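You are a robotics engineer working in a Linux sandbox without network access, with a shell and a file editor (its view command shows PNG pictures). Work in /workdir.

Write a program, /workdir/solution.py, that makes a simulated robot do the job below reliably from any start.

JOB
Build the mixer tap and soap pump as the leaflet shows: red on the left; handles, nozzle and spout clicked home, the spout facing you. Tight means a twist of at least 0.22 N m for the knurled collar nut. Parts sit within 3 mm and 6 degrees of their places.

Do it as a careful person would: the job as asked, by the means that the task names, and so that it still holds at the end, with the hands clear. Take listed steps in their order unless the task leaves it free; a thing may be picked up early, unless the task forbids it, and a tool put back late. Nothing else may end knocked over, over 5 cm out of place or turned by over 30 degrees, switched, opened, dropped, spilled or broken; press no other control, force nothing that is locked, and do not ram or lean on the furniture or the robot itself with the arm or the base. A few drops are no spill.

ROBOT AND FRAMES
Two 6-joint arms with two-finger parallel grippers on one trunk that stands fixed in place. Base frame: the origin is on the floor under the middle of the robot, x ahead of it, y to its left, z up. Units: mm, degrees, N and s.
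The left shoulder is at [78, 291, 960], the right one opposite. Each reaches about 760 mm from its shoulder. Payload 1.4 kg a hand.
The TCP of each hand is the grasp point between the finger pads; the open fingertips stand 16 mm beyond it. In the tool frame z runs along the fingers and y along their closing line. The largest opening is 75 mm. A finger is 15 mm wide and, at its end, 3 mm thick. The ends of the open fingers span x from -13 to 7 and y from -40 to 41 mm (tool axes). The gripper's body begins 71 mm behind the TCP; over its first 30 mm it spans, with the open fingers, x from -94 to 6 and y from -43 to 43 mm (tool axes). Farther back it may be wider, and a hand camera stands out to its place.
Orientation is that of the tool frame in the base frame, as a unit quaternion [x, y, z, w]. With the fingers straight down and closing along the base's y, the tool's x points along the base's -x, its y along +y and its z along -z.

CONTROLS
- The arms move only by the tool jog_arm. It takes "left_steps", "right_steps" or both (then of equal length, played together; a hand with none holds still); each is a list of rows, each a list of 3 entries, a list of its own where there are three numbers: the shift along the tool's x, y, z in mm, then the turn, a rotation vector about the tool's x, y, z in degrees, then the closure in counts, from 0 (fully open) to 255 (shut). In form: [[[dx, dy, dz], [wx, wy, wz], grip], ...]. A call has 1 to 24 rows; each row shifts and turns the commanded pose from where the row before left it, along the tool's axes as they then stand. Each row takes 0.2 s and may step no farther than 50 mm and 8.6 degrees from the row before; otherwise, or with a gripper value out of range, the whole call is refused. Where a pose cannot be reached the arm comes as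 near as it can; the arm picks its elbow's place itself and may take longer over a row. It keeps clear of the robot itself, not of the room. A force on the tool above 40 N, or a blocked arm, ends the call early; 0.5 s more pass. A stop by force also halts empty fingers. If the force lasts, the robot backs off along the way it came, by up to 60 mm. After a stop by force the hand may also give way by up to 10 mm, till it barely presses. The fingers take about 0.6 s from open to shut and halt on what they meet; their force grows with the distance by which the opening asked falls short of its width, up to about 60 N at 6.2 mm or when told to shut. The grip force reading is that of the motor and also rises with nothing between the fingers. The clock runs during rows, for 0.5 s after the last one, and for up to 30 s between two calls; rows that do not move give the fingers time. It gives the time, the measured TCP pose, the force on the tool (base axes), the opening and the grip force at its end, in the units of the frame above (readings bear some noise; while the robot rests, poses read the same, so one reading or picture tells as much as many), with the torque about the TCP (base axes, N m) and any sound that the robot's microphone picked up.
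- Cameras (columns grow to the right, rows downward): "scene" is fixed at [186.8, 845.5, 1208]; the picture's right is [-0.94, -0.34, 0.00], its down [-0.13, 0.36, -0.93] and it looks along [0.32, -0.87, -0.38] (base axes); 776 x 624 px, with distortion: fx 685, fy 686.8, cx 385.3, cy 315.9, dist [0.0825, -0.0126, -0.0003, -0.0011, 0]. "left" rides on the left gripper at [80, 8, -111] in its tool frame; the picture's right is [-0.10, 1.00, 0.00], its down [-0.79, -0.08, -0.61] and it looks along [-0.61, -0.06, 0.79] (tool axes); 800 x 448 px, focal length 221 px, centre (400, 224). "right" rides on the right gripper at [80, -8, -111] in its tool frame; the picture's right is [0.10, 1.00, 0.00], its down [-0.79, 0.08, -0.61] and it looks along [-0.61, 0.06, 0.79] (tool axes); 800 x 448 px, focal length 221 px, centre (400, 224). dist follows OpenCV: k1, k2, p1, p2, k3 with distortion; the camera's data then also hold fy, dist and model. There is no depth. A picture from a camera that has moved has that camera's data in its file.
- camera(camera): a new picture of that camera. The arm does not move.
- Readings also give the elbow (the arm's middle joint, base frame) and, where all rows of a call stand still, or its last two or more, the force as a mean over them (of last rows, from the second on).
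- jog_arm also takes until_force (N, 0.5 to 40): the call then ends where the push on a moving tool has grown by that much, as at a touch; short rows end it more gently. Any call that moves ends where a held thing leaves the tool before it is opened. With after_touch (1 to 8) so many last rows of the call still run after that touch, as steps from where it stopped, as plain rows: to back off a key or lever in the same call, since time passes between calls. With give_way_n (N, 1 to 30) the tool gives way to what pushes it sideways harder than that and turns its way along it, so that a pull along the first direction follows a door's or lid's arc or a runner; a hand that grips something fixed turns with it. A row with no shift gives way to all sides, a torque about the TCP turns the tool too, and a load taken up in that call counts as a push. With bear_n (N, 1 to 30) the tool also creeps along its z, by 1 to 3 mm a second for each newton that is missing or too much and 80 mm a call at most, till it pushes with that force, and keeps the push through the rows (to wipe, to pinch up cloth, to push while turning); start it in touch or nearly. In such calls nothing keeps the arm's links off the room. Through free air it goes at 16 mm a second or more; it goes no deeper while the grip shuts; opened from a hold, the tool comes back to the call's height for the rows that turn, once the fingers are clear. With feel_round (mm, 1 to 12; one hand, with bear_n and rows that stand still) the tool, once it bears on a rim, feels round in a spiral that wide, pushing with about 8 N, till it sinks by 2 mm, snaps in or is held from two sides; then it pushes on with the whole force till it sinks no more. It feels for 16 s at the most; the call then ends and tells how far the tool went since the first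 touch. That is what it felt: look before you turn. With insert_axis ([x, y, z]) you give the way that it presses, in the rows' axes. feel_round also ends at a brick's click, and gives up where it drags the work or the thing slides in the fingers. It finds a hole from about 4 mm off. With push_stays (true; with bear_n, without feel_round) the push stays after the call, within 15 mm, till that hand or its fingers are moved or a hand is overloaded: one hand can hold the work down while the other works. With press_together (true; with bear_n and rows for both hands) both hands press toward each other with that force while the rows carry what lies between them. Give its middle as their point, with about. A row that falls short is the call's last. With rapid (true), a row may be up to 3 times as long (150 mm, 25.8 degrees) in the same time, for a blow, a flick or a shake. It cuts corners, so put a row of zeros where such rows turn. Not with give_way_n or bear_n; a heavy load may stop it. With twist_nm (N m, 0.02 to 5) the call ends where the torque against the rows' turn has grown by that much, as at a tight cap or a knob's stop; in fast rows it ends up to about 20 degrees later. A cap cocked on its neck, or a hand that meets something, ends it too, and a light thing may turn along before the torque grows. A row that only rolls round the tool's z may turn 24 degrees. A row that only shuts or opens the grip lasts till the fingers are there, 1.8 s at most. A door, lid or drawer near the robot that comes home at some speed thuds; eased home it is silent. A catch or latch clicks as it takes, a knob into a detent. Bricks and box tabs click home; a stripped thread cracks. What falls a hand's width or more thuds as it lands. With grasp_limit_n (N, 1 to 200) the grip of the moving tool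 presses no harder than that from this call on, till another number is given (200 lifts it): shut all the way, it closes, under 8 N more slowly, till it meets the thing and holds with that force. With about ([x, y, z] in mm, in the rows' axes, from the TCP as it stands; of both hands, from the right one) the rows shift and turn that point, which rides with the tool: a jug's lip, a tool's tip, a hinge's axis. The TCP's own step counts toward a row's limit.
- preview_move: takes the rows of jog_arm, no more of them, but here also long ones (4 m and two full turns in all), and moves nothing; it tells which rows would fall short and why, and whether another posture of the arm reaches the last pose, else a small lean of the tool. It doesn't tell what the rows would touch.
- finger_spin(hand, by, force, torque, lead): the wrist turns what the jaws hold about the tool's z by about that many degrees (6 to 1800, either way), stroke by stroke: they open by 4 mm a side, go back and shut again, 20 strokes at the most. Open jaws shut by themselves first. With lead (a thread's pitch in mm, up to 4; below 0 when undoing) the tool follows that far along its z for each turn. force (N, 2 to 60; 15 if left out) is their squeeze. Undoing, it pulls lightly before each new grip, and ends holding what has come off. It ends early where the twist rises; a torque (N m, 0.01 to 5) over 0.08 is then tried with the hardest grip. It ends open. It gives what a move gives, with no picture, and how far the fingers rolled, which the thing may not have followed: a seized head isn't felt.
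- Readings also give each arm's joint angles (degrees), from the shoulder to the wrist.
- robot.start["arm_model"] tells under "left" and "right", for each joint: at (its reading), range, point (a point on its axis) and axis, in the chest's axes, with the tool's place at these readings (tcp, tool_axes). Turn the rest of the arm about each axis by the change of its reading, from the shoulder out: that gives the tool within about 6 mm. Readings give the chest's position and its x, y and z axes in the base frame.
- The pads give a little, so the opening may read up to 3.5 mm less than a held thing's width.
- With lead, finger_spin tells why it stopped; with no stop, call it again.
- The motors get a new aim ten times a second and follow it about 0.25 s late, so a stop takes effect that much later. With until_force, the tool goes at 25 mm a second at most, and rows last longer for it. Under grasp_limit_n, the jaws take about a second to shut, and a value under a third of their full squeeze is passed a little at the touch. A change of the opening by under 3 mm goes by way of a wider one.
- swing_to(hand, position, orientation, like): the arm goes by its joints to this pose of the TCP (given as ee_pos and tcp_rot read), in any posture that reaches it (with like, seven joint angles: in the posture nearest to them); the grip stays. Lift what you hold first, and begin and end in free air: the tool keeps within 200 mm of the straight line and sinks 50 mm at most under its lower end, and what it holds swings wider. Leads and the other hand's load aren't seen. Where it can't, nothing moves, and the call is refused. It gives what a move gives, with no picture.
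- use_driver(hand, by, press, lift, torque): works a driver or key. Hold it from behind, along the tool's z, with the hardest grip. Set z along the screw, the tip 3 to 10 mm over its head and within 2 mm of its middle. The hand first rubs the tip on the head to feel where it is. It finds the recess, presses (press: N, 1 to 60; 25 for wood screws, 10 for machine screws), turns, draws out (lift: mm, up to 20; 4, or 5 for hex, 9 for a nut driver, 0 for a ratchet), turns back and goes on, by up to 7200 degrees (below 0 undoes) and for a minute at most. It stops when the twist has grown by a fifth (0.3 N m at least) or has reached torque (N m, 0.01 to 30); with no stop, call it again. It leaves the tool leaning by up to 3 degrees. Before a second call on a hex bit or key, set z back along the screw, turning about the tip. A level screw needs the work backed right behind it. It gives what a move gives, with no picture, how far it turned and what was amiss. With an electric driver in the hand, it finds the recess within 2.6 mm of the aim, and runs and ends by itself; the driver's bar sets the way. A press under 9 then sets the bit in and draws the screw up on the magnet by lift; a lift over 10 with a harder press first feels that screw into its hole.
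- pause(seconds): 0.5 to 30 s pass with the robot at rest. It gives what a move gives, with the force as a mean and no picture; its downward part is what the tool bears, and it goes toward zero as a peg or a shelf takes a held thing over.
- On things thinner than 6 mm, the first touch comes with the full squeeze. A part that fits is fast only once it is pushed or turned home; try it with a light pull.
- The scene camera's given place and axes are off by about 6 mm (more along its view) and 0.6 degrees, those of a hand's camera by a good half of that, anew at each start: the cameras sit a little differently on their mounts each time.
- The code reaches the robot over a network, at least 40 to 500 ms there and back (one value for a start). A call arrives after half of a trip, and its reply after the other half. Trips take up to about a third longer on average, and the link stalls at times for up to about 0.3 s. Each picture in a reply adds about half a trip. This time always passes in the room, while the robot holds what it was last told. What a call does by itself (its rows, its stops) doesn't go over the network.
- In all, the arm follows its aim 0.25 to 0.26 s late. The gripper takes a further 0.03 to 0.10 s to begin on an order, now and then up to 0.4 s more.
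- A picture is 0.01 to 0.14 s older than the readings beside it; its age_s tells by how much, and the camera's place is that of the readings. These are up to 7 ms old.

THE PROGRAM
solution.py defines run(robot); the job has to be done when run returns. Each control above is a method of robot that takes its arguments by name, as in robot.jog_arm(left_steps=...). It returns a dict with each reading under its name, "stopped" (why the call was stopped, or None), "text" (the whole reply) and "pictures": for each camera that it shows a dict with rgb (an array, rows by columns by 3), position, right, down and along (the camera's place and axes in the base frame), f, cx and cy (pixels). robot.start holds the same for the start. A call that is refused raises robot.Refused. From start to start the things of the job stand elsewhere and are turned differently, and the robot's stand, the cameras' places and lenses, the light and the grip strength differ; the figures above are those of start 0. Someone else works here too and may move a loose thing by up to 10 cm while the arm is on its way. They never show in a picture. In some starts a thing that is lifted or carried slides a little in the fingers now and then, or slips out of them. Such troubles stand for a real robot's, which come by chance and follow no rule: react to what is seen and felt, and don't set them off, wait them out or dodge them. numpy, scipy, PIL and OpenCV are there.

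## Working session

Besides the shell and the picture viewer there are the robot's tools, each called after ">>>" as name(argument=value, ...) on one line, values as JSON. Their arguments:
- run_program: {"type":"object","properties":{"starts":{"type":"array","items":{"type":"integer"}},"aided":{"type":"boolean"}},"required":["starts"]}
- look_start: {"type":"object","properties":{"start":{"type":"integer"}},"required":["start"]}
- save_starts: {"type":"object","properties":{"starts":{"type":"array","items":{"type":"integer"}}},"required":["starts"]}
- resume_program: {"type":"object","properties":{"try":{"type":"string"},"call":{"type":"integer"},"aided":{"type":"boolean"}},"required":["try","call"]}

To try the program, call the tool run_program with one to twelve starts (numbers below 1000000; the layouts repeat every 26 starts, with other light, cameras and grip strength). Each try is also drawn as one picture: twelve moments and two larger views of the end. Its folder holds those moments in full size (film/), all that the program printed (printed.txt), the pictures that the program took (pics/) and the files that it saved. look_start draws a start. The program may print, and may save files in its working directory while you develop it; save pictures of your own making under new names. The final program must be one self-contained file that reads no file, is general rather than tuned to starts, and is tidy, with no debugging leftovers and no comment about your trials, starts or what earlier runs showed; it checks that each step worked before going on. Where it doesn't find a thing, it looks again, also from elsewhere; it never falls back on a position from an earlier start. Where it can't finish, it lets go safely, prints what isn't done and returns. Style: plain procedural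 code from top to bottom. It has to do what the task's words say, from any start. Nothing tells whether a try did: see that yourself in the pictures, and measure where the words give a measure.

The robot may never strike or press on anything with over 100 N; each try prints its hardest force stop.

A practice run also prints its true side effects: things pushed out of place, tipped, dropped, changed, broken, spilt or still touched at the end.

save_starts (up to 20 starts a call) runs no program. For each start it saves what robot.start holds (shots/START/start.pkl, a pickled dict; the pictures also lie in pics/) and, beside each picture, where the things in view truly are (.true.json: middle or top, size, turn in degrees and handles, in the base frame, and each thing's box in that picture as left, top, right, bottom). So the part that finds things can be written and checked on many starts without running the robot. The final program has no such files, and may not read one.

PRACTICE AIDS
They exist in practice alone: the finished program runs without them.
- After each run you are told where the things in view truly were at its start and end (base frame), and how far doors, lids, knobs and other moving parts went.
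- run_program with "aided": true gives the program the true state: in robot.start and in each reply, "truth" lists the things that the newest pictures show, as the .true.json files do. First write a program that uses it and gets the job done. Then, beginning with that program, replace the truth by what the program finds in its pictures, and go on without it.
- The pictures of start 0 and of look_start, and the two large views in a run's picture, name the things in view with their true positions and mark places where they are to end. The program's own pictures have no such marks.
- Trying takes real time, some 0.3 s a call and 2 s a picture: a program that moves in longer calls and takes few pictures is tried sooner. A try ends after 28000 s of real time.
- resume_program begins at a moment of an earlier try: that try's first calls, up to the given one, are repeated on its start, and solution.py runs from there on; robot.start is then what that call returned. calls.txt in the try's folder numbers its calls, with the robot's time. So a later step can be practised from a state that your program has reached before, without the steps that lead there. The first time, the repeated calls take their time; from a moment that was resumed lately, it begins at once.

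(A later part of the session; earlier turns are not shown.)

```bash
cd /workdir/dev; cat src/f_plan.py src/g_find.py
```

```text
# ---------------------------------------------------------------- keeping clear

# The table, the deck's legs and the leaflet on its stand.
TABLE_TOP = box((-300, -900, -200), (700, 900, TABLE))
FURNITURE = joined(*[box((-60, y - 20, TABLE), (60, y + 20, -25)) for y in (96, -115)],
                   *[box((-82, y - 12, TABLE), (82, y + 12, TABLE + 5)) for y in (96, -115)],
                   *[box((151, y - 20, TABLE), (315, y + 20, 0)) for y in (149, -199)], box((139, -239, 0), (335, 189, 15)),
                   placed(box((0, -235, 0), (12, 185, 310)), pose((140, 0, 15), turn(Y * 31))))


def arm_shape(hand):
    """The room that a hand, its camera and its forearm take up now."""
    T, spread = tool(hand), opening(hand) / 2
    elbow = apply(STATE[hand]['foot'] @ inv(STATE[hand]['stand']), STATE['reply'][hand + '_elbow'])
    fingers, body, wrist, stalk, camera = apply(T, [[0, 0, 18], [-44, 0, -65], [-44, 0, -250], [0, 0, -125], [110, 0, -120]])
    return joined(rod([fingers, body, wrist, elbow], [spread + 8, 68, 50, 50]), rod([stalk, camera], [20, 28]))


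def things(without=None):
    return joined(FURNITURE, assembly(), *[body_of(part) for part in STATE['loose'] if part is not without])


def obstacles(hand):
    load = STATE[OTHER[hand]]['load']
    carried = [body_of(load, shifted(tool(OTHER[hand]) @ load['held'], Z * by)) for by in (0, -55) if load]
    return joined(TABLE_TOP, things(), STATE['unknown'], arm_shape(OTHER[hand]), *carried)


def clearances(hand, poses, width, room, load=(), rough=False):
    """How near the hand, and the points of its load, come to the shape at each of these poses."""
    balls, radii = hand_balls(hand, width, rough)
    balls, radii = np.vstack([balls, *load]), np.r_[radii, np.zeros(len(load))]
    return np.concatenate([np.min(distances(apply_each(some, balls), room) - radii, 1)
                           for some in np.array_split(poses, len(poses) // 400 + 1)])


def clearance(*arguments):
    return clearances(*arguments).min()


CELL, MAP_CORNER, MAP_SIZE = 8.0, np.array([-560, -760, -104]), (116, 176, 72)
STRIDES = np.linalg.norm(grid(*[[-1, 0, 1]] * 3), axis=1).reshape(3, 3, 3)


def distance_map(s):
    """How far each cell of the room is from the shape, as far as that matters."""
    field = np.full(MAP_SIZE, 99, np.float32)
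    for piece, cloud in pieces(s):
        low, high = np.clip((np.array([cloud.min(0) - 85, cloud.max(0) + 93]) - MAP_CORNER) // CELL, 0, MAP_SIZE)
        window = tuple(map(slice, low.astype(int), high.astype(int)))
        found = distances(MAP_CORNER + CELL * grid(*map(np.arange, low, high)), piece)
        field[window] = np.minimum(field[window], found.reshape(field[window].shape))
    return field


def cheapest_way(costs, first, last):
    """The cells on the cheapest way through a lattice of costs, or None."""
    to_go = np.full(costs.shape, np.inf)
    to_go[last] = 0
    for _ in range(sum(costs.shape) + 20):
        to_go = np.minimum(to_go, costs + ndimage.grey_erosion(to_go, structure=-STRIDES, mode='nearest'))
    if to_go[first] == np.inf:
        return None
    way, to_go = [first], np.pad(to_go, 1, constant_values=np.inf)
    while way[-1] != last:
        around = to_go[tuple(slice(i, i + 3) for i in way[-1])] + np.where(STRIDES, STRIDES, np.inf)
        way.append(tuple(np.add(way[-1], np.unravel_index(around.argmin(), around.shape)) - 1))
    return tuple(np.transpose(way))


def travel(hand, goal, width=0, **options):
    """Goes to a pose by a way that keeps the hand clear, and its load clear and low."""
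    if np.linalg.norm(gap(commanded(hand), tool(hand))[3:]) > 4:
        STATE[hand]['command'] = read_pose(STATE['reply'], hand)
    start, chord = commanded(hand), goal[:3, 3] - commanded(hand)[:3, 3]
    first, last = joints_for(hand, start), joints_for(hand, goal)
    count = int(max(np.linalg.norm(chord) / 20, np.abs(last - first).max() / 6)) + 2
    line = np.array([true_pose(hand, joints) for joints in np.linspace(first, last, count)])
    line[:, :3, 3] = np.linspace(start[:3, 3], goal[:3, 3], count)
    aside = unit(np.cross(Z, chord)) if np.hypot(*chord[:2]) > 60 else spin(Z, outward(hand, goal[:3, 3])) @ X
    offsets = grid(np.arange(-9, 10), np.arange(-10, 15)) @ [20 * aside, 20 * Z]
    poses = (pose(offsets) @ line[:, None]).reshape(-1, 4, 4)
    good = reachable(hand, poses, elbow=28)
    good[[235, -240]] = True
    load = load_points(hand)
    balls, radii = hand_balls(hand, max(opening(hand), width), rough=True)
    balls, radii = np.vstack([balls, *load]), np.r_[radii, np.zeros(len(load))]
    field, top = distance_map(obstacles(hand)), loose_top()
    spare, costs = np.zeros(len(poses)), np.full(len(poses), np.inf)
    for some in np.array_split(np.flatnonzero(good), good.sum() // 1000 + 1):
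        points = apply_each(poses[some], balls)
        gaps = ndimage.map_coordinates(field, np.moveaxis(points - MAP_CORNER, 2, 0) / CELL, order=1, cval=99)
        spare[some], skim = (gaps - radii).min(1), (points[..., 2] - radii).min(1) - top
        costs[some] = (np.square(np.maximum(24 - spare[some], 0) / 4) + np.maximum(12 - skim, 0) / 3
                       + (np.maximum(skim, 0) / 60 if len(load) else 0))
    way = cheapest_way(costs.reshape(count, 19, 25), (0, 9, 10), (count - 1, 9, 10))
    spare = None if way is None else spare.reshape(count, 19, 25)[way]
    say('   travel', goal[:3, 3], None if way is None else (len(spare), spare[[0, -1]].round(), spare.min().round(), poses.reshape(count, 19, 25, 4, 4)[way][:, 2, 3].max().round()))  #D
    if way is None or spare.min() < min(0, spare[0] - 3, spare[-1] - 3):
        raise Unfinished(f'the {hand} arm has no clear way')
    way = poses.reshape(count, 19, 25, 4, 4)[way]
    way[1:-1, :3, 3] = (way[:-2, :3, 3] + 2 * way[1:-1, :3, 3] + way[2:, :3, 3]) / 4
    move(hand, *(way[1:] if len(load) else [*way[1:-1:2], goal]), mm=48, degrees=8.3, **options)
    if STATE['reply']['stopped'] or np.linalg.norm(gap(goal, commanded(hand))[3:]) > 15:
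        raise Unfinished(f'the {hand} arm was stopped on its way')


def thinned(points):
    return points[np.unique(np.round(points / 8), axis=0, return_index=True)[1]]


def load_points(hand):
    """Points all over what a hand holds, in the tool's frame."""
    part = STATE[hand]['load']
    return () if part is None else thinned(np.vstack(clouds_at(part, part['held'])))


def loose_top():
    """The height that the parts on the table reach, wherever they may have been moved to."""
    clouds = [cloud for part in STATE['loose'] if not part['in_hole'] and part['kind'] != 'rack'
              for cloud in clouds_at(part, part['pose']) if part['pose'][2, 3] < TABLE + 30]
    return max([TABLE + 25] + [cloud[:, 2].max() for cloud in clouds])


def go_home(hand):
    if np.linalg.norm(gap(home(hand), commanded(hand))[3:]) > 10:
        travel(hand, home(hand))


def watch(hand, point, tips):
    """Brings a hand's camera to where it best sees how far a point is from the other hand, with the tips in sight."""
    mount, room = STATE[hand]['mount'], obstacles(hand)
    ahead = turn(Z * heading_of(tool(OTHER[hand])[:3, 1])) @ -Y
    screen = joined(assembly(), arm_shape(OTHER[hand]))
    own = silhouette(mount, BODY, *finger_clouds(1, 0), *finger_clouds(-1, 0))
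    landmarks = np.vstack([grid([-60, 60], np.linspace(-215, 125, 6), [0]), grid([-22, 22], [-75, 0, 75], [0, 30, 60])])
    options = []
    for around, far, climb, aside, tilt in grid(np.arange(37.5, 101, 12.5), [130, 160, 195, 235, 290, 350], [18, 28, 38],
                                                [0, 20, 35, 48], [20, 35, 50]):
        heading = heading_of(ahead) - SIDE[hand] * around
        eye = point - turn(Z * heading) @ turn(Y * climb) @ X * far
        axes = aim(heading + SIDE[hand] * aside, tilt)
        T = pose(eye - axes @ mount[:3, 3], axes)
        uv = project(T @ mount, [point, point + ahead, point + Z * 30, point - Z * 30])
        seen = np.mean(~pixel(own, project(T @ mount, landmarks)))
        if np.all(np.abs(uv - MIDDLE) < MIDDLE - 45) and seen > 0.25:
            sharpness = abs(np.linalg.det([uv[1] - uv[0], unit(uv[2] - uv[0])]))
            whole = np.mean(~pixel(own, project(T @ mount, tips)))
            options.append((sharpness * (1 - climb / 120) * min(seen, 0.6) * (0.02 + whole ** 4), T))
    around = point + np.outer([-25, 0, 25], ahead)
    for score, T in sorted(options, key=lambda option: -option[0]):
        if (reachable(hand, T, elbow=36) and not pixel(own, project(T @ mount, around)).any()
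                and not hidden(around, (T @ mount)[:3, 3], screen).any() and clearance(hand, [T], 0, room) > 30):
            say('   watch', round(score, 2), (T @ mount)[:3, 3])  #D
            return travel(hand, T, grip=255, still=2)
    raise Unfinished(f'the {hand} camera cannot get a side view')


# ---------------------------------------------------------------- finding the parts

# What parts may lie on: two corners, the height, and how much brightness counts beside colour to tell them from it.
MAT, DECK = ((-270, -555), (260, 430), TABLE, 0.0), ((-58, -213), (58, 123), 0.0, 0.3)


def cells_of(surface, step):
    (x0, y0), (x1, y1), level, _ = surface
    xs, ys = np.arange(x0, x1 + 1, step), np.arange(y0, y1 + 1, step)
    return grid(xs, ys, [level]).reshape(len(xs), len(ys), 3)


def chroma(rgb):
    """How much redder and bluer than green pixels are, and how bright, as logarithms."""
    red, green, blue = np.moveaxis(np.log(rgb + np.float32(10)), -1, 0)
    return np.stack([red - green, blue - green, green], -1)


def screened(view, surface, clouds):
    """The view with the clouds masked and with its signs: 1 where something lies on the surface, -1 where it is bare."""
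    above = [cloud for cloud in clouds if cloud[:, 2].max() > surface[2] + 1]
    colours = chroma(view['rgb']) * np.float32([1, 1, surface[3]])
    view = masked(view, view['mask'] | stencil(view['camera'], above + view['other_arm'], 2))
    cells = cells_of(surface, 5)
    uv = project(view['camera'], cells)
    shown = ~pixel(view['mask'], uv)
    core = shown & np.all(np.abs(cells - cells.mean((0, 1))) <= np.ptp(cells, axis=(0, 1)) * 0.38, 2)
    view['signs'] = np.zeros(SIZE[::-1], np.float16)
    if core.sum() > 30:
        odd = np.linalg.norm(colours - np.median(pixel(colours, uv[core]), 0), axis=2) / 0.27
        bare = ndimage.binary_opening(shown & (pixel(odd, uv) < 0.4), np.ones((3, 3)))
        if bare.any():
            view['signs'][:] = np.clip(4 * odd - 2, -1, 1) * (stencil(view['camera'], [cells[bare]]) & ~view['mask'])
    return view


def nearness(view, points):
    """How much a view tells about each point: 1 at best, 0 where it is hidden or far."""
    far = np.linalg.norm(points - view['camera'][:3, 3], axis=-1)
    return np.minimum(1, (250 / far) ** 2) * (far < 480) * ~pixel(view['mask'], project(view['camera'], points))


def spots_on(surface, views):
    """The patches of a surface over which screened views show something, each as its cells with a margin."""
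    cells = cells_of(surface, 3)
    taken = np.zeros(cells.shape[:2], bool)
    for height in (6, 13, 21):
        points, total, weight = cells + Z * height, 0, 0.1
        for view in views:
            signs, share = pixel(view['signs'], project(view['camera'], points)), nearness(view, points)
            total, weight = total + share * signs, weight + share * (signs != 0)
        taken |= total > 0.4 * weight
    labels, count = ndimage.label(ndimage.binary_dilation(ndimage.binary_opening(taken, np.ones((3, 3))), iterations=2))
    return [cells[labels == label] for label in range(1, count + 1)]


def filling(view, part, T, shifts):
    """For each shift of the part: how well its silhouette is filled in a screened view, with bare ground round it."""
    inside = stencil(view['camera'], clouds_at(part, T))
    rim = (cv2.dilate(inside.astype(np.uint8), np.ones((9, 9))) > cv2.dilate(inside.astype(np.uint8), np.ones((3, 3))))
    middle = apply(T, part['middle'])
    offsets, score = project(view['camera'], middle + shifts) - project(view['camera'], middle), 0
    for region, sign in ((inside, 0.5), (rim, -0.5)):
        uv = cv2.findNonZero(region.astype(np.uint8))
        if uv is not None:
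            uv = uv[np.arange(120) * 7919 % len(uv), 0]
            score = score + sign * pixel(view['signs'], uv + offsets[:, None]).mean(1, dtype=float)
    return score


def colours_of(view, part, T):
    """The chroma of the pixels that show the part."""
    return chroma(view['rgb'][stencil(view['camera'], clouds_at(part, T)) & ~view['mask']])


def note_tint(view, part):
    """Keeps the clearest sign so far of the part's colour mark: above 0 for red, below 0 for blue."""
    colours = colours_of(view, part, part['pose'])
    if len(colours) > 150:
        red, blue = (colours[:, :2] - STATE[view['hand']]['cast']).T
        tint = np.mean((red > 0.3) & (red + blue > 0.25)) - 3 * np.mean((blue > 0.15) & (blue - red > 0.35))
        part['tint'] = max(part['tint'], tint, key=abs)


def note_cast(views):
    """Learns a camera's colour cast from the grey deck."""
    cells = grid([-45, 45], np.arange(-140, 121, 10), [0])
    greys = []
    for view in views:
        uv = project(view['camera'], cells)
        greys += list(chroma(pixel(view['rgb'], uv))[~pixel(view['mask'], uv) & ~hidden(cells, view['camera'][:3, 3], TAP)])
    STATE[views[0]['hand']]['cast'] = np.median(greys, 0)[:2]


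def likeness(view, part, T):
    """How much a screened view looks like the part at this pose: by outline, silhouette, underside and metal."""
    score = match(view, body_of(part, T)) + 0.5 * np.sum(filling(view, part, T, np.zeros((1, 3))))
    if T[2, 2] < -0.99:
        score += 0.3 * (match(view, placed(shape(rims=part['shape']['rims'][:1]), T)) - 0.35)
    colours = colours_of(view, part, T)
    if len(colours) and part['kind'] not in ('rack', 'spout'):
        brass = np.mean(colours[:, 0] - colours[:, 1] > 0.75)
        score -= max(0, 0.6 - 2 * brass) if part['brass'] else brass
    return score


def best_views(views, points, count=3):
    """The views that tell most about some points, and their shares."""
    shares = np.array([nearness(view, points).mean() for view in views])
    best = [i for i in np.argsort(-shares)[:count] if shares[i] > 0.05]
    return [views[i] for i in best], shares[best] / (shares[best].sum() + 0.08)


def identify(views, cells, kind, tumbled):
    """For each rest of a kind of part, the score and the part that best explain a spot in screened views."""
    middle, part, found = cells.mean(0), new_part(kind, None), []
    views, shares = best_views(views, cells + Z * 12)
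    for axes in [axes for axes, _ in part['rests'] if views and (tumbled or axes[2, 2] > 0.999)]:
        starts = []
        for yaw in yaws_of(part, axes, 6 if kind in ('rack', 'spout') else 15):
            T = resting(part, turn(Z * yaw) @ axes, middle)
            scores = shares @ [sweep(view, body_of(part, T), pose(cells - middle), 1.3, 4.0)
                               + 0.5 * filling(view, part, T, cells - middle) for view in views]
            starts.append((scores.max(), shifted(T, cells[scores.argmax()] - middle)))
        T = max(starts, key=lambda start: start[0])[1]
        T = refine(views, part['shape'], T, pose(apply(T, part['middle'])),
                   [0.01, 0.01, 8 if len(starts) > 1 else 0.01, 4, 4, 0.01], (3, 2.5, 2), spacing=1.5)[0]
        found.append((shares @ [likeness(view, part, T) for view in views], new_part(kind, T)))
    return found


def in_hole(views, kind, poses):
    """The score and the part that best fit the views among poses in a hole of the rack or of the tap."""
    part, cover = new_part(kind, poses[0]), joined(assembly(), *map(body_of, loose('rack')))
    top = np.vstack(clouds_at(part, poses[0]))[:, 2].max()
    views, shares = best_views(views, poses[0][:3, 3] * [1, 1, 0] + np.outer([(top + poses[0][2, 3]) / 2, top], Z), 5)
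    shifts, options = pose(grid(*[np.arange(-3, 3.1, 1.5)] * 2, [0])), []
    for T in poses:
        shown = shares * [len(edge_samples(view, body_of(part, T), cover, 3.0)[0]) for view in views]
        scores = np.array([sweep(view, body_of(part, T), shifts, 0.7, 3.0, cover).max() for view in views])
        options.append((shown @ (scores - 0.15), 1.5 * shown @ scores / (shown.sum() + 2), T))
    _, score, T = max(options, key=lambda option: option[0])
    return score, dict(part, pose=T, in_hole=True)


def loose(kind):
    return [part for part in STATE['loose'] if part['kind'] == kind]


def lacking(kind):
    """How many parts of a kind are neither built in nor known to lie somewhere."""
    return KINDS[kind]['count'] - sum(part['kind'] == kind for part in STATE['loose'] + STATE['built'])


def forget(part, near):
    STATE['loose'] = [other for other in STATE['loose'] if other is not part]
    STATE['hint'] = near


def hunches(views, kinds, tumbled, seat):
    """What the views show where no known thing is: scores and parts, the best first."""
    room, found = things(), []
    rivals = [kind for kind, k in KINDS.items() if loose('rack') and kind not in kinds + ['rack'] and not k['berth']
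              and (loose(kind) or lacking(kind))]
    largest = 4000 if 'rack' in kinds or 'spout' in kinds and tumbled else 900
    for surface in (MAT, DECK) if tumbled else (MAT,):
        clear = [screened(view, surface, clouds_of(room)) for view in views]
        for cells in spots_on(surface, clear):
            if (1500 if 'rack' in kinds else 0) < len(cells) < largest:
                wanted = sum([identify(clear, cells, kind, tumbled) for kind in kinds], [])
                if any(score > 0.33 for score, _ in wanted):
                    others = sum([identify(clear, cells, kind, False) for kind in rivals], [])
                    score, part = max(wanted + others, key=lambda hunch: hunch[0])
                    if distances(np.vstack(clouds_at(part, part['pose'])), room).min() > -6:
                        found.append((score, part))
                        say('   hunch', len(cells), middle_of(found[-1][1]), *['%s/%.0f %.2f' % (p['kind'], np.degrees(np.arccos(np.clip(p['pose'][2, 2], -1, 1))), s) for s, p in sorted(wanted + others, key=lambda f: -f[0])[:3]])  #D
    for kind in kinds:
        for rack in loose('rack') if KINDS[kind]['berth'] else ():
            yaws = yaws_of(KINDS[kind], np.eye(3), 4)
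            found.append(in_hole(views, kind, rack['pose'] @ pose(KINDS[kind]['berth'], spin(Z, yaws))))
            say('   berth', kind, round(found[-1][0], 2), heading_of(found[-1][1]['pose'][:3, 0]))  #D
        if seat is not None:
            found.append(in_hole(views, kind, seat))
            say('   seat', kind, round(found[-1][0], 2), found[-1][1]['pose'][2, 3])  #D
    return sorted([hunch for hunch in found if hunch[0] > 0.33], key=lambda hunch: -hunch[0])


def look_at(point, views=()):
    """A picture of a point by the hand that gets the best sight of it, from another side than the views; or None."""
    room, options = things(), []
    earlier = np.array([-Z] + [unit(view['camera'][:3, 3] - point) for view in views if nearness(view, point) > 0.4])
    around = point + np.vstack([grid([-14, 14], [-14, 14], [0]), Z * 8])
    for hand, side in SIDE.items():
        for off, tilt, far in grid([-85, -55, -28, 0, 28, 55, 85], [0, 15, 30, 45], [180, 220, 270, 340]):
            heading = outward(hand, point) + off
            axes, sight = aim(heading, tilt), aim(heading, tilt + 14)[:, 2]
            T = pose(point - far * sight - axes @ STATE[hand]['mount'][:3, 3], axes)
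            novelty = min(np.degrees(np.arccos(min(1, np.max(earlier @ -sight)))), 30)
            if T[2, 3] > TABLE + 75 and reachable(hand, T, 36):
                options.append((novelty / 3 - far / 20 - tilt / 8 - abs(off) / 25 + side * point[1] / 80, hand, T))
    best = (-np.inf, None, None)
    for score, hand, T in sorted(options, key=lambda option: -option[0]):
        if score > best[0] and clearance(hand, [T], 75, joined(room, STATE['unknown'])) > 28:
            score -= 14 * np.mean(hidden(around, (T @ STATE[hand]['mount'])[:3, 3], room))
            best = max(best, (score, hand, T), key=lambda option: option[0])
    _, hand, T = best
    if hand is None:
        return None
    go_home(OTHER[hand])
    travel(hand, T, width=75, grip=0, still=2)
    return look(hand)


def unseen_place(views, tried):
    """The place on the table or the deck round which most is left to be seen, near the last hint; or None."""
    cells = np.vstack([cells_of(surface, 30)[1:].reshape(-1, 3) for surface in (MAT, DECK)]) + Z * 12
    cells, room = cells[(cells[:, 0] < 215) & (cells[:, 1] < 400)], things()
    cells = cells[~hidden(cells, Z * 1e5, room)]
    seen = sum(nearness(view, cells) * ~hidden(cells, view['camera'][:3, 3], room) for view in views)
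    seen = seen + sum(np.linalg.norm(cells - point, axis=1) < 40 for point in tried)
    cells = cells[np.broadcast_to(seen, len(cells)) < 0.6]
    worth = 1 / (1 + np.sum((cells - STATE['hint'])[:, :2] ** 2, 1) / 100 ** 2)
    return cells[np.argmax(worth ** 0.5 * ((np.linalg.norm(cells[:, None] - cells, axis=2) < 100) @ worth))] if len(cells) else None


def room_for(kind, poses):
    """The room that a part may take up at any of these poses, however it is turned about the upright."""
    points = np.vstack(KINDS[kind]['clouds'])
    radius = np.hypot(points[:, 0], points[:, 1]).max()
    return rod([poses[0][:3, 3], poses[-1][:3, 3] + Z * points[:, 2].max()], [radius, radius])


def unknown_room(kinds, seat):
    """Where tall things that have not been found yet may stand."""
    if lacking('rack'):
        return box((-200, -600, TABLE), (200, 400, 160))
    berths = [room_for(kind, [loose('rack')[0]['pose'] @ pose(k['berth'])]) for kind, k in KINDS.items()
              if k['berth'] and lacking(kind)]
    return joined(*berths, *[room_for(kind, seat) for kind in kinds if seat is not None])


def remember(part, views):
    STATE['loose'].append(part)
    for view in best_views(views, middle_of(part)[None])[0] if part['count'] > 1 else ():
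        note_tint(view, part)
    say('FOUND', part['kind'], part['pose'][:3, 3], 'tilt %.0f yaw %.0f tint %.2f' % (np.degrees(np.arccos(np.clip(part['pose'][2, 2], -1, 1))), heading_of(part['pose'][:3, 0]), part['tint']))  #D


def search(kinds, views=(), tumbled=True, seat=None):
    """Looks round until no part of these kinds is lacking or everything has been seen. Gives the views.

    A hunch is looked at closely, up to twice, unless it is plain. A faint one is taken when nothing better turns up.
    """
    views, tried = list(views), []
    for _ in range(40):
        kinds = [kind for kind in kinds if lacking(kind)]
        target, faint, known, STATE['unknown'] = None, [], len(STATE['loose']), unknown_room(kinds, seat)
        for score, part in hunches(views, kinds, tumbled, seat) if views and kinds else ():
            middle = middle_of(part)
            looks = min(2, sum(np.linalg.norm((point - middle)[:2]) < 45 for point in tried))
            plain = (0.6, 0.5, 0.45) if part['in_hole'] else (9, 0.7, 0.55) if tumbled else (0.62, 0.55, 0.5)
            twins = [other for other in loose(part['kind']) if np.linalg.norm(middle_of(other) - middle) < 130]
            if not lacking(part['kind']):
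                if part['kind'] not in kinds and score > 0.7 and len(twins) == 1:
                    twins[0]['pose'] = part['pose']
            elif score > plain[looks]:
                remember(part, views)
            elif part['kind'] in kinds and looks == 2:
                faint.append(part)
            elif part['kind'] in kinds and target is None:
                target = middle
        if len(STATE['loose']) > known:
            continue
        target = unseen_place(views, tried) if target is None and kinds else target
        if target is not None:
            say('LOOK', kinds, target)  #D
            tried.append(target)
            views += filter(None, [look_at(target, views)])
        elif faint:
            remember(faint[0], views)
        else:
            break
    return views


def locate(view, part, span):
    """Fits the pose of a loose part near where it is thought to be. Forgets a part that is not there."""
    T, steps, frame = part['pose'], np.arange(-span, span + 0.1), pose(middle_of(part))
    fixed = [body_of(rack) for rack in loose('rack')] + [assembly(), FURNITURE]
    cover = joined(*fixed) if part['in_hole'] else joined(*fixed[-2:])
    yaws = np.arange(-12, 13, 3) if len(yaws_of(part, T, 15)) > 1 else [0]
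    sixes = grid([0], [0], yaws, steps, steps, [0])
    scores = sweep(view, body_of(part), motions_in(frame, sixes), 1.0, 1.5, cover) - 0.002 * np.linalg.norm(sixes, axis=1)
    start = motions_in(frame, sixes[[scores.argmax()]])[0] @ T
    spread = [0.002, 0.002, 20 if len(yaws) > 1 else 0.002, 20, 20, 0.02]
    T = refine([view], part['shape'], start, frame, spread, (3, 2.5, 2, 2), cover, 1.0, expected=T)[0]
    score = match(view, body_of(part, T), cover)
    say('   locate', part['kind'], gap(frame, T @ inv(part['pose']) @ frame)[2:5], round(score, 2))  #D
    if score < 0.22:
        forget(part, frame[:3, 3])
        raise Unfinished(f"the {part['kind']} was not where it had been")
    if part['count'] > 1:
        sighted = dict(part, pose=T)
        note_tint(view, sighted)
        part['tint'] = sighted['tint']
    return T
```

```bash
cd /workdir/dev; cat src/h_grips.py
```

```text
# ---------------------------------------------------------------- choosing grips
# The grips on a part are listed by hold, tilt and side. A table of values has -inf for those that will not do.

PAD, TILTS = np.array([0.5, 0, 14]), np.arange(-180, 180, 5)


def grips_of(part):
    """The tool's poses in the part's frame for all grips, and their values as far as the part itself goes."""
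    if part['kind'] not in STATE['grips']:
        poses = np.array([pose(axes=spin(Z, ANY)) @ pose((h['ahead'], 0, h['height']), aim(h['skew'], TILTS))[:, None]
                          @ pose(Z * h['depth'] - PAD) for h in part['holds']])
        values, step = np.full(poses.shape[:3], -np.inf), part['period'] // 10
        for i, h in enumerate(part['holds']):
            balls, radii = hand_balls('left', h['width'] + 5)
            for side in h['sides'][h['sides'] < part['period']] // 10:
                gaps = distances(apply_each(poses[i, :, side], balls), part['shape'], 65.0)
                free = np.all(gaps - radii > np.where(radii > 0, 4, 1.5), 1)
                values[i, free, side::step] = h['merit']
        STATE['grips'][part['kind']] = poses, values
    return STATE['grips'][part['kind']]


def wide(h):
    return min(75, h['width'] + h['play'])


def ease(hand, part, T, lift, among=True, margin=0.5):
    """How well the hand can work with each grip on the part at pose T, and a lift above it."""
    grips, values = grips_of(part)
    values, room = np.where(among, values, -np.inf), things(part)
    for h, grips_here, values_here in zip(part['holds'], grips, values):
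        listed = values_here > -np.inf
        poses = T @ grips_here[listed]
        slope = np.degrees(np.arcsin(np.abs(poses[:, 2, 1]).clip(0, 1)))
        tilt = np.degrees(np.arctan2(-poses[:, 2, 0], -poses[:, 2, 2]))
        off = np.abs(wrap(heading_of(poses[:, :3, 1]) - 90 - outward(hand, poses[:, :3, 3])))
        value = np.where((slope < 22) & (np.abs(tilt - 12.5) < 59) & (off < 92),
                         -np.abs(tilt - 30) / 4 - off / 15 - slope / 2, -np.inf)
        for up in (0, lift):
            if np.any(value > -np.inf):
                value[value > -np.inf] += np.where(reachable(hand, shifted(poses[value > -np.inf], Z * up), 33), 0, -np.inf)
        for up, rough in ((30, True), (3, False)):
            if np.any(value > -np.inf):
                balls, radii = hand_balls(hand, wide(h), rough)
                points = apply_each(poses[value > -np.inf], balls)
                gaps = distances(points + Z * up, room, 65.0) - radii
                over = points[..., 2] - radii - TABLE
                fingers = gaps[:, radii == 0].min(1)
                rest = np.minimum(gaps, over)[:, radii > 0].min(1)
                free = (fingers > margin) & (rest > 4) & (over[:, radii == 0].min(1) > 1)
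                value[value > -np.inf] += np.where(free, np.minimum(fingers, 8) / 2 + np.minimum(rest, 20) / 4, -np.inf)
        values_here[listed] += value
    return values


def folded(part, values):
    """For each grip, the best value among the grips that the part's symmetry makes alike."""
    step = part['period'] // 10
    return np.tile(values.reshape(*values.shape[:2], -1, step).max(2), 36 // step)


def best_grip(part, starts, ends, T):
    """The grip that is best in both hands' tables for two poses: value, hand, grip and the part's second pose."""
    totals = {hand: starts[hand] + folded(part, ends[hand]) for hand in SIDE}
    hand = max(SIDE, key=lambda h: totals[h].max())
    grip = np.unravel_index(totals[hand].argmax(), totals[hand].shape)
    turns = np.arange(0, 360, part['period'])
    by = turns[np.argmax(ends[hand][grip[:2]][(grip[2] + turns // 10) % 36])]
    return totals[hand].max(), hand, grip, T @ pose(axes=turn(Z * by))


def free_spots(part):
    """Some places on the table in front of the deck, those with the most room first."""
    spots = grid(np.arange(-195, -109, 21), np.arange(-200, 251, 25), [TABLE])
    values = np.minimum(distances(spots + Z * 10, things(part)), 90) - np.abs(spots[:, 1]) / 10 - np.abs(spots[:, 0] + 160) / 10
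    for _ in range(9):
        spot = spots[values.argmax()]
        values[np.linalg.norm(spots - spot, axis=1) < 55] = -np.inf
        yield spot


def stopovers(part):
    """Batches of places at which to let go of the part, with the poses that it then falls into; upright ones first."""
    if part['in_hole'] and part['kind'] == 'spout':
        yield [[(T, T) for T in part['pose'] @ pose(axes=spin(Z, np.arange(-150, 151, 10)))]]
    spots = list(free_spots(part))
    for axes, slack in part['rests']:
        for lean in [lean for lean in (0, 10, 20, 30, 40, 60, 75, 85) if lean <= slack]:
            ways = [Y] if not lean else [Y, -Y, X, -X] if part['period'] == 360 else [Y, -Y] if axes[2, 2] < 0.999 else [Y]
            yield [[(resting(part, turn(Z * yaw) @ turn(way * lean) @ axes, spot), resting(part, turn(Z * yaw) @ axes, spot))
                    for way in ways for yaw in yaws_of(part, turn(way * lean) @ axes, 30)] for spot in spots]


def has_room(part, T):
    """Whether the part is clear of other things at a pose, or all the way round to it if it stays in its hole."""
    if np.linalg.norm(T[:3, 3] - part['pose'][:3, 3]) < 1 and part['in_hole']:
        points = np.vstack([cloud for way in between(part['pose'], T, 9, 10) for cloud in clouds_at(part, way)])
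        return distances(points[points[:, 2] > 20], things(part)).min() > 14
    points = np.vstack(clouds_at(part, T))
    return distances(points, things(part)).min() > 14 and points[:, 0].min() > -240


def relay(part, starts, ends=None):
    """The best move to a stopover from which the part can go on: hand, grip and pose; or None."""
    usable = {hand: folded(part, starts[hand]) > -np.inf for hand in SIDE}
    for batches in stopovers(part):
        best = (-np.inf,)
        for count, batch in enumerate(batches):
            for T, fallen in batch:
                value, *step = best_grip(part, starts, {h: ease(h, part, T, 30, usable[h]) for h in SIDE}, T)
                if value + 30 > best[0] and has_room(part, T):
                    if ends:
                        among = {h: fallen[2, 2] < 0.999 or folded(part, ends[h]) > -np.inf for h in SIDE}
                        there = {h: ease(h, part, fallen, part['lift'] + 15, among[h]) for h in SIDE}
                        choice = max(np.sum(folded(part, there[h]).max((0, 2)) > -np.inf) for h in SIDE)
                        value += max(best_grip(part, there, ends, T)[0], choice - 150)
                    best = max(best, (value, *step), key=lambda option: option[0])
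            if best[0] > 35 - 12 * count:
                break
        if best[0] > -np.inf:
            return best[1:]


def plan(part, goal, lift, whim):
    """The next move of a part on its way to a goal: the hand, its grip, where to put it and whether that is the goal.

    Whim is how much chance goes into the choice, so that a failed move is not simply repeated. None if no grip fits.
    """
    final = np.zeros(grips_of(part)[1].shape, bool)
    final[0, (TILTS >= 15) & (TILTS <= part['steepest'])] = True
    ends = {hand: ease(hand, part, goal, lift, final) for hand in SIDE}
    for margin in (3, 0.5):
        starts = {hand: ease(hand, part, part['pose'], part['lift'] + 15, margin=margin)
                  + whim * STATE['chance'].random(final.shape) for hand in SIDE}
        value, *step = best_grip(part, starts, ends, goal)
        if value > -np.inf:
            return *step, True
        step = relay(part, starts, ends) if max(starts[hand].max() for hand in SIDE) > -np.inf else None
        if step:
            return *step, False
```

```bash
cd /workdir/dev; cat src/i_handle.py
```

```text
# ---------------------------------------------------------------- picking and putting down

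def crossing(sights, expected):
    """The point nearest to some lines of sight, each given by two points, and to the expected one, above all in height."""
    normal = np.diag([0.01, 0.01, 0.17])
    right = normal @ expected
    for weight, (eye, point) in zip(range(1, 9), sights):
        across = weight * (np.eye(3) - np.outer(unit(point - eye), unit(point - eye)))
        normal, right = normal + across, right + across @ point
    return np.linalg.solve(normal, right)


def overlook(hand, T, width):
    """A pose over a grip from which the hand's camera looks steeply down on the part."""
    room, mount, ahead, options = obstacles(hand), STATE[hand]['mount'], unit(np.cross(T[:3, 1], Z)), []
    points = apply(T, PAD) + grid([-14, 14], [-14, 14], [-20, 0])
    for up, by, lean in grid([125, 100, 75, 50], np.arange(-60, 51, 10), [0, 10, 20, 30]):
        over = shifted(T, Z * up + ahead * by) @ pose(axes=turn(Y * lean * np.sign(-T[2, 0])))
        sight = unit(points.mean(0) - (over @ mount)[:3, 3])
        inside = np.min(MIDDLE - np.abs(project(over @ mount, points) - MIDDLE))
        options.append((np.degrees(np.arcsin(-sight[2])) - up / 5 - lean / 2 + 2 * min(inside - 30, 0), over))
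    for _, over in sorted(options, key=lambda option: -option[0]):
        if reachable(hand, over) and clearance(hand, [over], width, room) > 12:
            return over
    return shifted(T, Z * 45)


def approach(hand, part, grip, width):
    """Brings the fingers just over a pose in the part's frame, finding the part anew on the way."""
    go_home(OTHER[hand])
    travel(hand, overlook(hand, part['pose'] @ grip, width), width, grip=closure(width), still=2)
    sights, point = [], apply(grip, PAD)
    expected = apply(part['pose'], point)
    for span in (4 if part['in_hole'] else 11, 4):
        if sights:
            travel(hand, shifted(part['pose'] @ grip, Z * 50))
            settle(hand, shifted(part['pose'] @ grip, Z * 28))
        view = look(hand)
        T = locate(view, part, span)
        sights.append((view['camera'][:3, 3], apply(T, point)))
        part['pose'] = shifted(T, crossing(sights, expected) - apply(T, point))


def holding(hand, part):
    return abs(opening(hand) + 1.5 - part['hold']['width']) < 3


def grasp(hand, part):
    """Goes down on the part and shuts the fingers on it, a little higher if they met a wider section."""
    grip, width = grips_of(part)[0][part['grip']], part['hold']['width']
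    for up in (0, 4):
        goal = shifted(part['pose'] @ grip, Z * up)
        for least in (0, 2):
            if np.linalg.norm(gap(goal, tool(hand))[3:]) > least:
                move(hand, goal @ inv(tool(hand)) @ commanded(hand), mm=12, still=2)
            if np.linalg.norm(push_of(hand)) > 6:
                break
        for force in (7, 25, 200):
            jog(hand, [], grip=255, still=2, grasp_limit_n=force)
        if holding(hand, part):
            part['held'] = inv(tool(hand)) @ shifted(part['pose'], Z * up)
            part['held'][1, 3] -= apply(part['held'], apply(grip, PAD))[1]
            forget(part, middle_of(part))
            STATE[hand]['load'] = part
            return
        wider = opening(hand) > width
        jog(hand, [], grip=closure(wide(part['hold'])), still=3)
        if not wider:
            break
    move(hand, shifted(commanded(hand), Z * 40), mm=12)
    forget(part, middle_of(part))
    raise Unfinished(f"the fingers missed the {part['kind']}")


def lift_out(hand, part):
    """Lifts the gripped part free, first moving it sideways if something overhangs it."""
    T, room, load, width = tool(hand), things(), load_points(hand), opening(hand)

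    def spare(shift, heights):
        return clearance(hand, [shifted(T, shift + Z * up) for up in heights], width, room, load)

    shift, heights = np.zeros(3), np.arange(5, 96, 10)
    if not part['in_hole'] and spare(shift, heights) < 4:
        shifts = grid(*[np.arange(-24, 25, 4)] * 2, [0])
        shift = max(shifts, key=lambda s: min(spare(s, heights), 6) + min(spare(s / 2, [5]), 0) - np.linalg.norm(s) / 20)
        move(hand, shifted(commanded(hand), Z * 4), shifted(commanded(hand), shift + Z * 4), mm=5, still=1)
    up = next((up for up in range(part['lift'], 110, 8) if spare(shift, [up]) > 9), 110)
    for _ in range(3):
        rest = T[2, 3] + up - tool(hand)[2, 3]
        if rest > 5 and holding(hand, part) and move(hand, shifted(commanded(hand), Z * rest), mm=12)['stopped']:
            break
    check_held(hand, part)


def check_held(hand, part):
    if not holding(hand, part):
        raise Unfinished(f"the {part['kind']} slipped out of the fingers")


def carry(hand, part, T):
    travel(hand, T @ inv(part['held']))
    check_held(hand, part)


def push_of(hand):
    return np.array(STATE['reply'].get(hand + '_mean force', STATE['reply'][hand + '_force']))


def lower(hand, depth, limit, step=6):
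    """Lowers the tool step by step by a depth, or until it pushes too hard or a click sounds. Gives what is left."""
    floor, sounds = tool(hand)[2, 3] - depth, len(STATE['sounds'])
    for count in range(18):
        left = tool(hand)[2, 3] - floor
        if left < 0.8 or len(STATE['sounds']) > sounds:
            break
        touching = count < 2 or push_of(hand)[2] > 3
        move(hand, shifted(commanded(hand), -Z * min(min(step, 3.5) if touching else step, left + 0.3)), mm=2, still=2)
        if push_of(hand)[2] > limit or STATE['reply']['stopped']:
            break
    return tool(hand)[2, 3] - floor


def release(hand, rise=30):
    """Takes the push off, opens the fingers and rises."""
    if push_of(hand)[2] > 3:
        move(hand, shifted(commanded(hand), Z * push_of(hand)[2] / 3), still=1)
    STATE[hand]['load'] = None
    jog(hand, [], grip=closure(opening(hand) + 14), still=3)
    move(hand, shifted(commanded(hand), Z * rise), mm=12, still=2)


def set_down(hand, part, place):
    """Puts the part on the table. It has to be found again unless it was stood upright."""
    carry(hand, part, shifted(place, Z * 25))
    move(hand, shifted(place, Z * 5) @ inv(part['held']), mm=10, still=2)
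    check_held(hand, part)
    lower(hand, 14, 3)
    T = tool(hand) @ part['held']
    part.update(pose=pose(np.r_[T[:2, 3], TABLE], turn(Z * heading_of(T[:3, 0]))), in_hole=False)
    release(hand, 30 if place[2, 2] > 0.999 else 50)
    STATE['hint'] = apply(T, part['middle'])
    if place[2, 2] > 0.999:
        STATE['loose'].append(part)


def arc(T, point, start, end):
    return [swung(T, point, angle) for angle in np.linspace(start, end, int(abs(end - start) / 8.2) + 2)[1:]]


def swivel(hand, part, place):
    """Turns the gripped part in its hole."""
    T, axis, by = commanded(hand), apply(tool(hand), PAD), gap(part['pose'], place)[2]
    before = tool(hand)
    jog(hand, [shifted(T, Z * 4)] + arc(shifted(T, Z * 4), axis, 0, by) + [swung(T, axis, by)], still=2)
    check_held(hand, part)
    by = heading_of(tool(hand)[:3, 1]) - heading_of(before[:3, 1])
    part['pose'] = swung(part['pose'], part['pose'][:3, 3], by)
    release(hand)
    STATE['loose'].append(part)


TIP = np.array([7, 0, 16])


def touch_for(part):
    """The hand whose shut fingertips have the most room on top of a part, and its pose there."""
    top = np.r_[middle_of(part)[:2], np.vstack(clouds_at(part, part['pose']))[:, 2].max()]
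    room, best = joined(TABLE_TOP, things(part)), (-3, None, None)
    for hand in SIDE:
        off, tilt, roll, ahead, aside = grid(np.arange(-80, 81, 10), np.arange(25, 66, 5), [-14, -7, 0, 7, 14], [-2], [-6, -3, 0, 3, 6]).T
        heading = outward(hand, top) + off
        places = top + (spin(Z, heading) @ np.c_[ahead, aside, 0 * aside][..., None])[..., 0]
        poses = pose(places, aim(heading, tilt) @ spin(X, roll)) @ pose(-TIP)
        good = reachable(hand, poses, 30) & reachable(hand, shifted(poses, Z * 45), 30)
        if good.any():
            values = (np.minimum(clearances(hand, poses[good], 0, room), 10)
                      + (- np.abs(aside) / 1.5 - np.abs(roll) / 10 - np.abs(tilt - 35) / 20)[good])
            best = max(best, (values.max(), hand, poses[good][values.argmax()]), key=lambda option: option[0])
    say('   touch', round(best[0], 1), best[1])  #D
    return best[1:]


def way_out(hand, part, T):
    """The shifts along which a hand at T can slide a part over the table to where there is more room round it."""
    room, steps = things(part), np.arange(-150, 151, 6)
    shifts, middle = grid(steps, steps, [0]), middle_of(part)
    poses, points = pose(shifts) @ T, thinned(np.vstack(clouds_at(part, part['pose'])))
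    spare = clearances(hand, poses, 0, room, apply(inv(T), points), rough=True)
    good = (spare > min(2, spare[len(spare) // 2] - 1)) & reachable(hand, poses, 28) & (middle[0] + shifts[:, 0] > -200)
    labels = ndimage.label(good.reshape(51, 51, 1), np.ones((3, 3, 3)))[0]
    worth = (np.minimum(distances(middle + shifts + Z * 30, room), 75) - np.linalg.norm(shifts, axis=1) / 10
             - np.linalg.norm((middle + shifts - home(hand)[:3, 3])[:, :2], axis=1) / 5)
    last = np.unravel_index(np.argmax(np.where(labels.ravel() == labels[25, 25, 0], worth, -np.inf)), labels.shape)
    costs = np.where(good, np.square(np.maximum(12 - spare, 0) / 4), np.inf)
    way = cheapest_way(costs.reshape(labels.shape), (25, 25, 0), last)
    say('   way out', None if way is None else spare.reshape(labels.shape)[way].round())  #D
    return np.zeros((1, 3)) if way is None else shifts.reshape(51, 51, 1, 3)[way]


def drag(part):
    """Slides a part that cannot be gripped out into the open, with the shut fingertips bearing on its top."""
    hand, T = touch_for(part)
    if hand is None:
        forget(part, middle_of(part))
        raise Unfinished(f"the {part['kind']} cannot be reached where it lies")
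    approach(hand, part, inv(part['pose']) @ T, 0)
    hand_now, T = touch_for(part)
    if hand_now != hand:
        return
    way = way_out(hand, part, T)
    travel(hand, shifted(T, Z * 22))
    settle(hand, shifted(T, Z * 8))
    move(hand, shifted(T, Z * 5) @ inv(tool(hand)) @ commanded(hand), mm=3, still=2)
    lower(hand, 12, 3)
    mark('touch'); look(hand); tell()  #D
    for first in range(0, len(way) - 1, 4):
        T, shifts = commanded(hand), way[first + 1:first + 5] - way[first]
        ease_off = (push_of(hand)[2] - 4) / 5
        jog(hand, [shifted(T, shift + Z * np.clip(ease_off, -1, 2)) for shift in shifts], still=2)
        look(hand); tell()  #D
    move(hand, shifted(commanded(hand), Z * 40), mm=12, still=2)
    forget(part, middle_of(part) + way[-1])


def let_go(hand):
    """After a mishap, empties a hand: what it still holds is put on the table."""
    part = STATE[hand]['load']
    if part is None:
        return
    jog(hand, [], still=3)
    STATE['hint'] = tool(hand)[:3, 3]
    if holding(hand, part):
        go_home(OTHER[hand])
        lift_out(hand, dict(part, lift=10, in_hole=True))
        starts = {h: np.full(grips_of(part)[1].shape, -np.inf) for h in SIDE}
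        starts[hand][part['grip']] = 0
        step = relay(dict(part, in_hole=False), starts)
        if step:
            return set_down(hand, part, step[2])
    release(hand)


# ---------------------------------------------------------------- fitting a part

def views_of_seat(hand, cover):
    """Pictures by a hand and by the one that watches it, with the cameras' poses corrected by the tap."""
    own, side, T = look(hand), look(OTHER[hand]), tool(hand)
    near = np.sign(apply(inv(T), side['camera'][:3, 3])[1])
    clouds = [apply(T, cloud) for cloud in [BODY] + finger_clouds(near, opening(hand))]
    side = masked(side, side['mask'] | silhouette(side['camera'], *clouds))
    for view in (own, side):
        sight_tap(view, cover)
    return [masked(own, silhouette(STATE[hand]['mount'], BODY)), side]


def measure_held(hand, part, trust):
    """Finds how the part sits in the fingers from both hands' pictures, trusting small changes so far. Gives its pose."""
    views, cover = views_of_seat(hand, body_of(part, tool(hand) @ part['held'])), assembly()
    T = views[0]['camera'] @ inv(STATE[hand]['mount'])
    guess, frame = T @ part['held'], pose(apply(T, PAD), turn(Z * (heading_of(T[:3, 1]) - 90)))
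    span, start, turning = np.arange(-7, 7.1), guess, part['period'] > 10
    slides = grid([0], span * min(2, 70 / part['hold']['height']), [0], span, [0], span)
    for sixes in [slides] + [grid([0], [0], np.arange(-24, 25, 1.5), [0], [0], [0])] * (part['period'] == 360):
        motions = motions_in(frame, sixes)
        scores = sum(sweep(view, body_of(part, start), motions, 1, 1.5, cover) for view in views)
        start = motions[np.argmax(scores - 0.003 * np.linalg.norm(sixes, axis=1))] @ start
    found = refine(views, part['shape'], start, frame, [1, 6, 6 if turning else 0.01, 5, 1, 5], (3, 2.5, 2, 2),
                   cover, 1.0, expected=guess)[0]
    change = gap(guess, found)
    say('   held', gap(frame, found @ inv(guess) @ frame), np.round([match(view, body_of(part, found), cover) for view in views], 2), 'at', found[:3, 3], found[:2, 2] * 57.3)  #D
    STATE.setdefault('fits', []).append(dict(kind=part['kind'], pose=found, views=[(v['call'], v['camera']) for v in views]))  #D
    found = guess @ nudge(change * (trust if np.abs(change).max() < 2.5 else 1))
    part['held'] = inv(T) @ found
    return found


def line_up(hand, part, goal):
    """Steers the held part to a goal by what both cameras see. Gives its pose."""
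    settle(hand, shifted(goal, Z * 7) @ inv(part['held']))
    for count in range(8):
        check_held(hand, part)
        now = measure_held(hand, part, 1 / min(count + 1, 3))
        miss = gap(goal, now)
        say('   miss', miss)  #D
        if np.abs(miss).max() > 30:
            raise Unfinished(f"the {part['kind']} sits askew in the fingers")
        slack = 1 + count / 8
        if np.all(np.abs([np.hypot(*miss[3:5]) / 0.42, np.hypot(*miss[:2]), miss[5] / 3]) < slack) and count:
            if part['period'] == 10 or abs(miss[2]) < 1.5 * slack:
                break
        if count < 7:
            settle(hand, now @ nudge((1 if count < 2 else 0.7) * gap(now, goal)) @ inv(now) @ commanded(hand))
    return now


def insert(hand, part, place, step):
    """Lines the held part up over its seat and puts it in, clicking it home if it clicks."""
    goal = pose(np.r_[place[:2, 3], step['mouth'] + 4], place[:3, :3])
    carry(hand, part, shifted(goal, Z * 17))
    watch(OTHER[hand], goal[:3, 3] + Z * 10, np.array([cloud.mean(0) for cloud in clouds_at(part, goal)]))
    for offset in (Z * 0, Z * 0, X * 0.8, -X * 0.8, Y * 0.8, -Y * 0.8):
        now = line_up(hand, part, shifted(goal, offset))
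        top, STATE['sounds'] = commanded(hand), []
        left = lower(hand, now[2, 3] - place[2, 3], 8)
        if step['clicks'] and left < 7.5 and not STATE['sounds']:
            left = lower(hand, left + 4, 20, 2.5) - 4
        say('   BASE', round(place[2, 3] + left, 1), STATE['sounds'])  #D
        check_held(hand, part)
        if STATE['sounds'][-1:] == ['snap'] if step['clicks'] else left < 4:
            return release(hand)
        move(hand, top, mm=6, still=1)
    raise Unfinished(f"the {part['kind']} did not go in")


def seen_at(hand, part, T):
    """How far above a pose in the tap both cameras see the part, and how clearly."""
    views, rises = views_of_seat(hand, body_of(part, T)), np.arange(-2, 13)
    scores = [np.mean([match(view, body_of(part, shifted(T, Z * rise)), assembly()) for view in views]) for rise in rises]
    say('   seen', part['kind'], rises[np.argmax(scores)], np.round(scores, 2))  #D
    return rises[np.argmax(scores)], max(scores)


def twist(hand, axis):
    """The torque on the tool about the upright through a point."""
    return STATE['reply'][hand + '_moment'][2] + np.cross(tool(hand)[:3, 3] - axis, push_of(hand))[2] / 1000


def stroke_for(seat):
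    """The hand, its pose on a nut at the start of the longest stroke that it can make, and that stroke's angle."""
    room, options = things(), []
    for hand in SIDE:
        for tilt in (30, 38, 45):
            poses = pose(seat + Z * 10.3, aim(outward(hand, seat) + np.arange(60, -61, -5), tilt)) @ pose(-PAD)
            good = reachable(hand, poses, 34) & reachable(hand, shifted(poses, Z * 50)) & (clearances(hand, poses, 55, room) > 3)
            runs = ndimage.label(good)[0]
            run = np.flatnonzero(runs == 1 + np.bincount(runs, minlength=2)[1:].argmax())
            if len(run) > 8:
                options.append((5 * len(run) - tilt + SIDE[hand] * seat[1] / 10, hand, poses[run[0]], 5 * len(run) - 5))
    if not options:
        raise Unfinished('no hand can turn the nut')
    return max(options, key=lambda option: option[0])[1:]


def tighten(seat):
    """Screws a nut that sits on its thread down to its seat, stroke by stroke, and pulls it tight."""
    hand, start, stroke = stroke_for(seat)
    say('   stroke', hand, round(heading_of(start[:3, 1]) - 90), stroke, start[2, 2].round(2))  #D

    def regrip(T, angle, force):
        now = wrap(heading_of(commanded(hand)[:3, 1]) - heading_of(T[:3, 1]))
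        jog(hand, [commanded(hand)] + arc(T, seat, now, angle), grip=closure(55))
        for limit in sorted({25, force}):
            jog(hand, [], grip=255, still=2, grasp_limit_n=limit)
        if abs(opening(hand) - 41) > 3:
            raise Unfinished('the nut is not on its thread')

    go_home(OTHER[hand])
    over = swung(shifted(start, Z * 6), seat, -5)
    travel(hand, shifted(over, Z * 45), 58, grip=closure(58), still=1)
    move(hand, over, mm=12, still=1)
    for so_far in range(0, 2900, stroke):
        T = shifted(start, Z * max(0, 6 - so_far / 240))
        regrip(T, 0, 25)
        if jog(hand, arc(T, seat, 0, -stroke), twist_nm=0.12)['stopped'] or so_far > 1600:
            regrip(T, min(0, 30 - stroke / 2), 200)
            peak = 0
            for _ in range(min(stroke, 60) // 3):
                jog(hand, [swung(commanded(hand), seat, -3)], still=1)
                peak = max(peak, twist(hand, seat))
                if peak > 0.5:
                    break
            say('   TWIST', so_far, round(peak, 2))  #D
            if peak > 0.4:
                jog(hand, [swung(commanded(hand), seat, 2)], still=1)
                return release(hand, 45)
    raise Unfinished('the nut did not get tight')
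```

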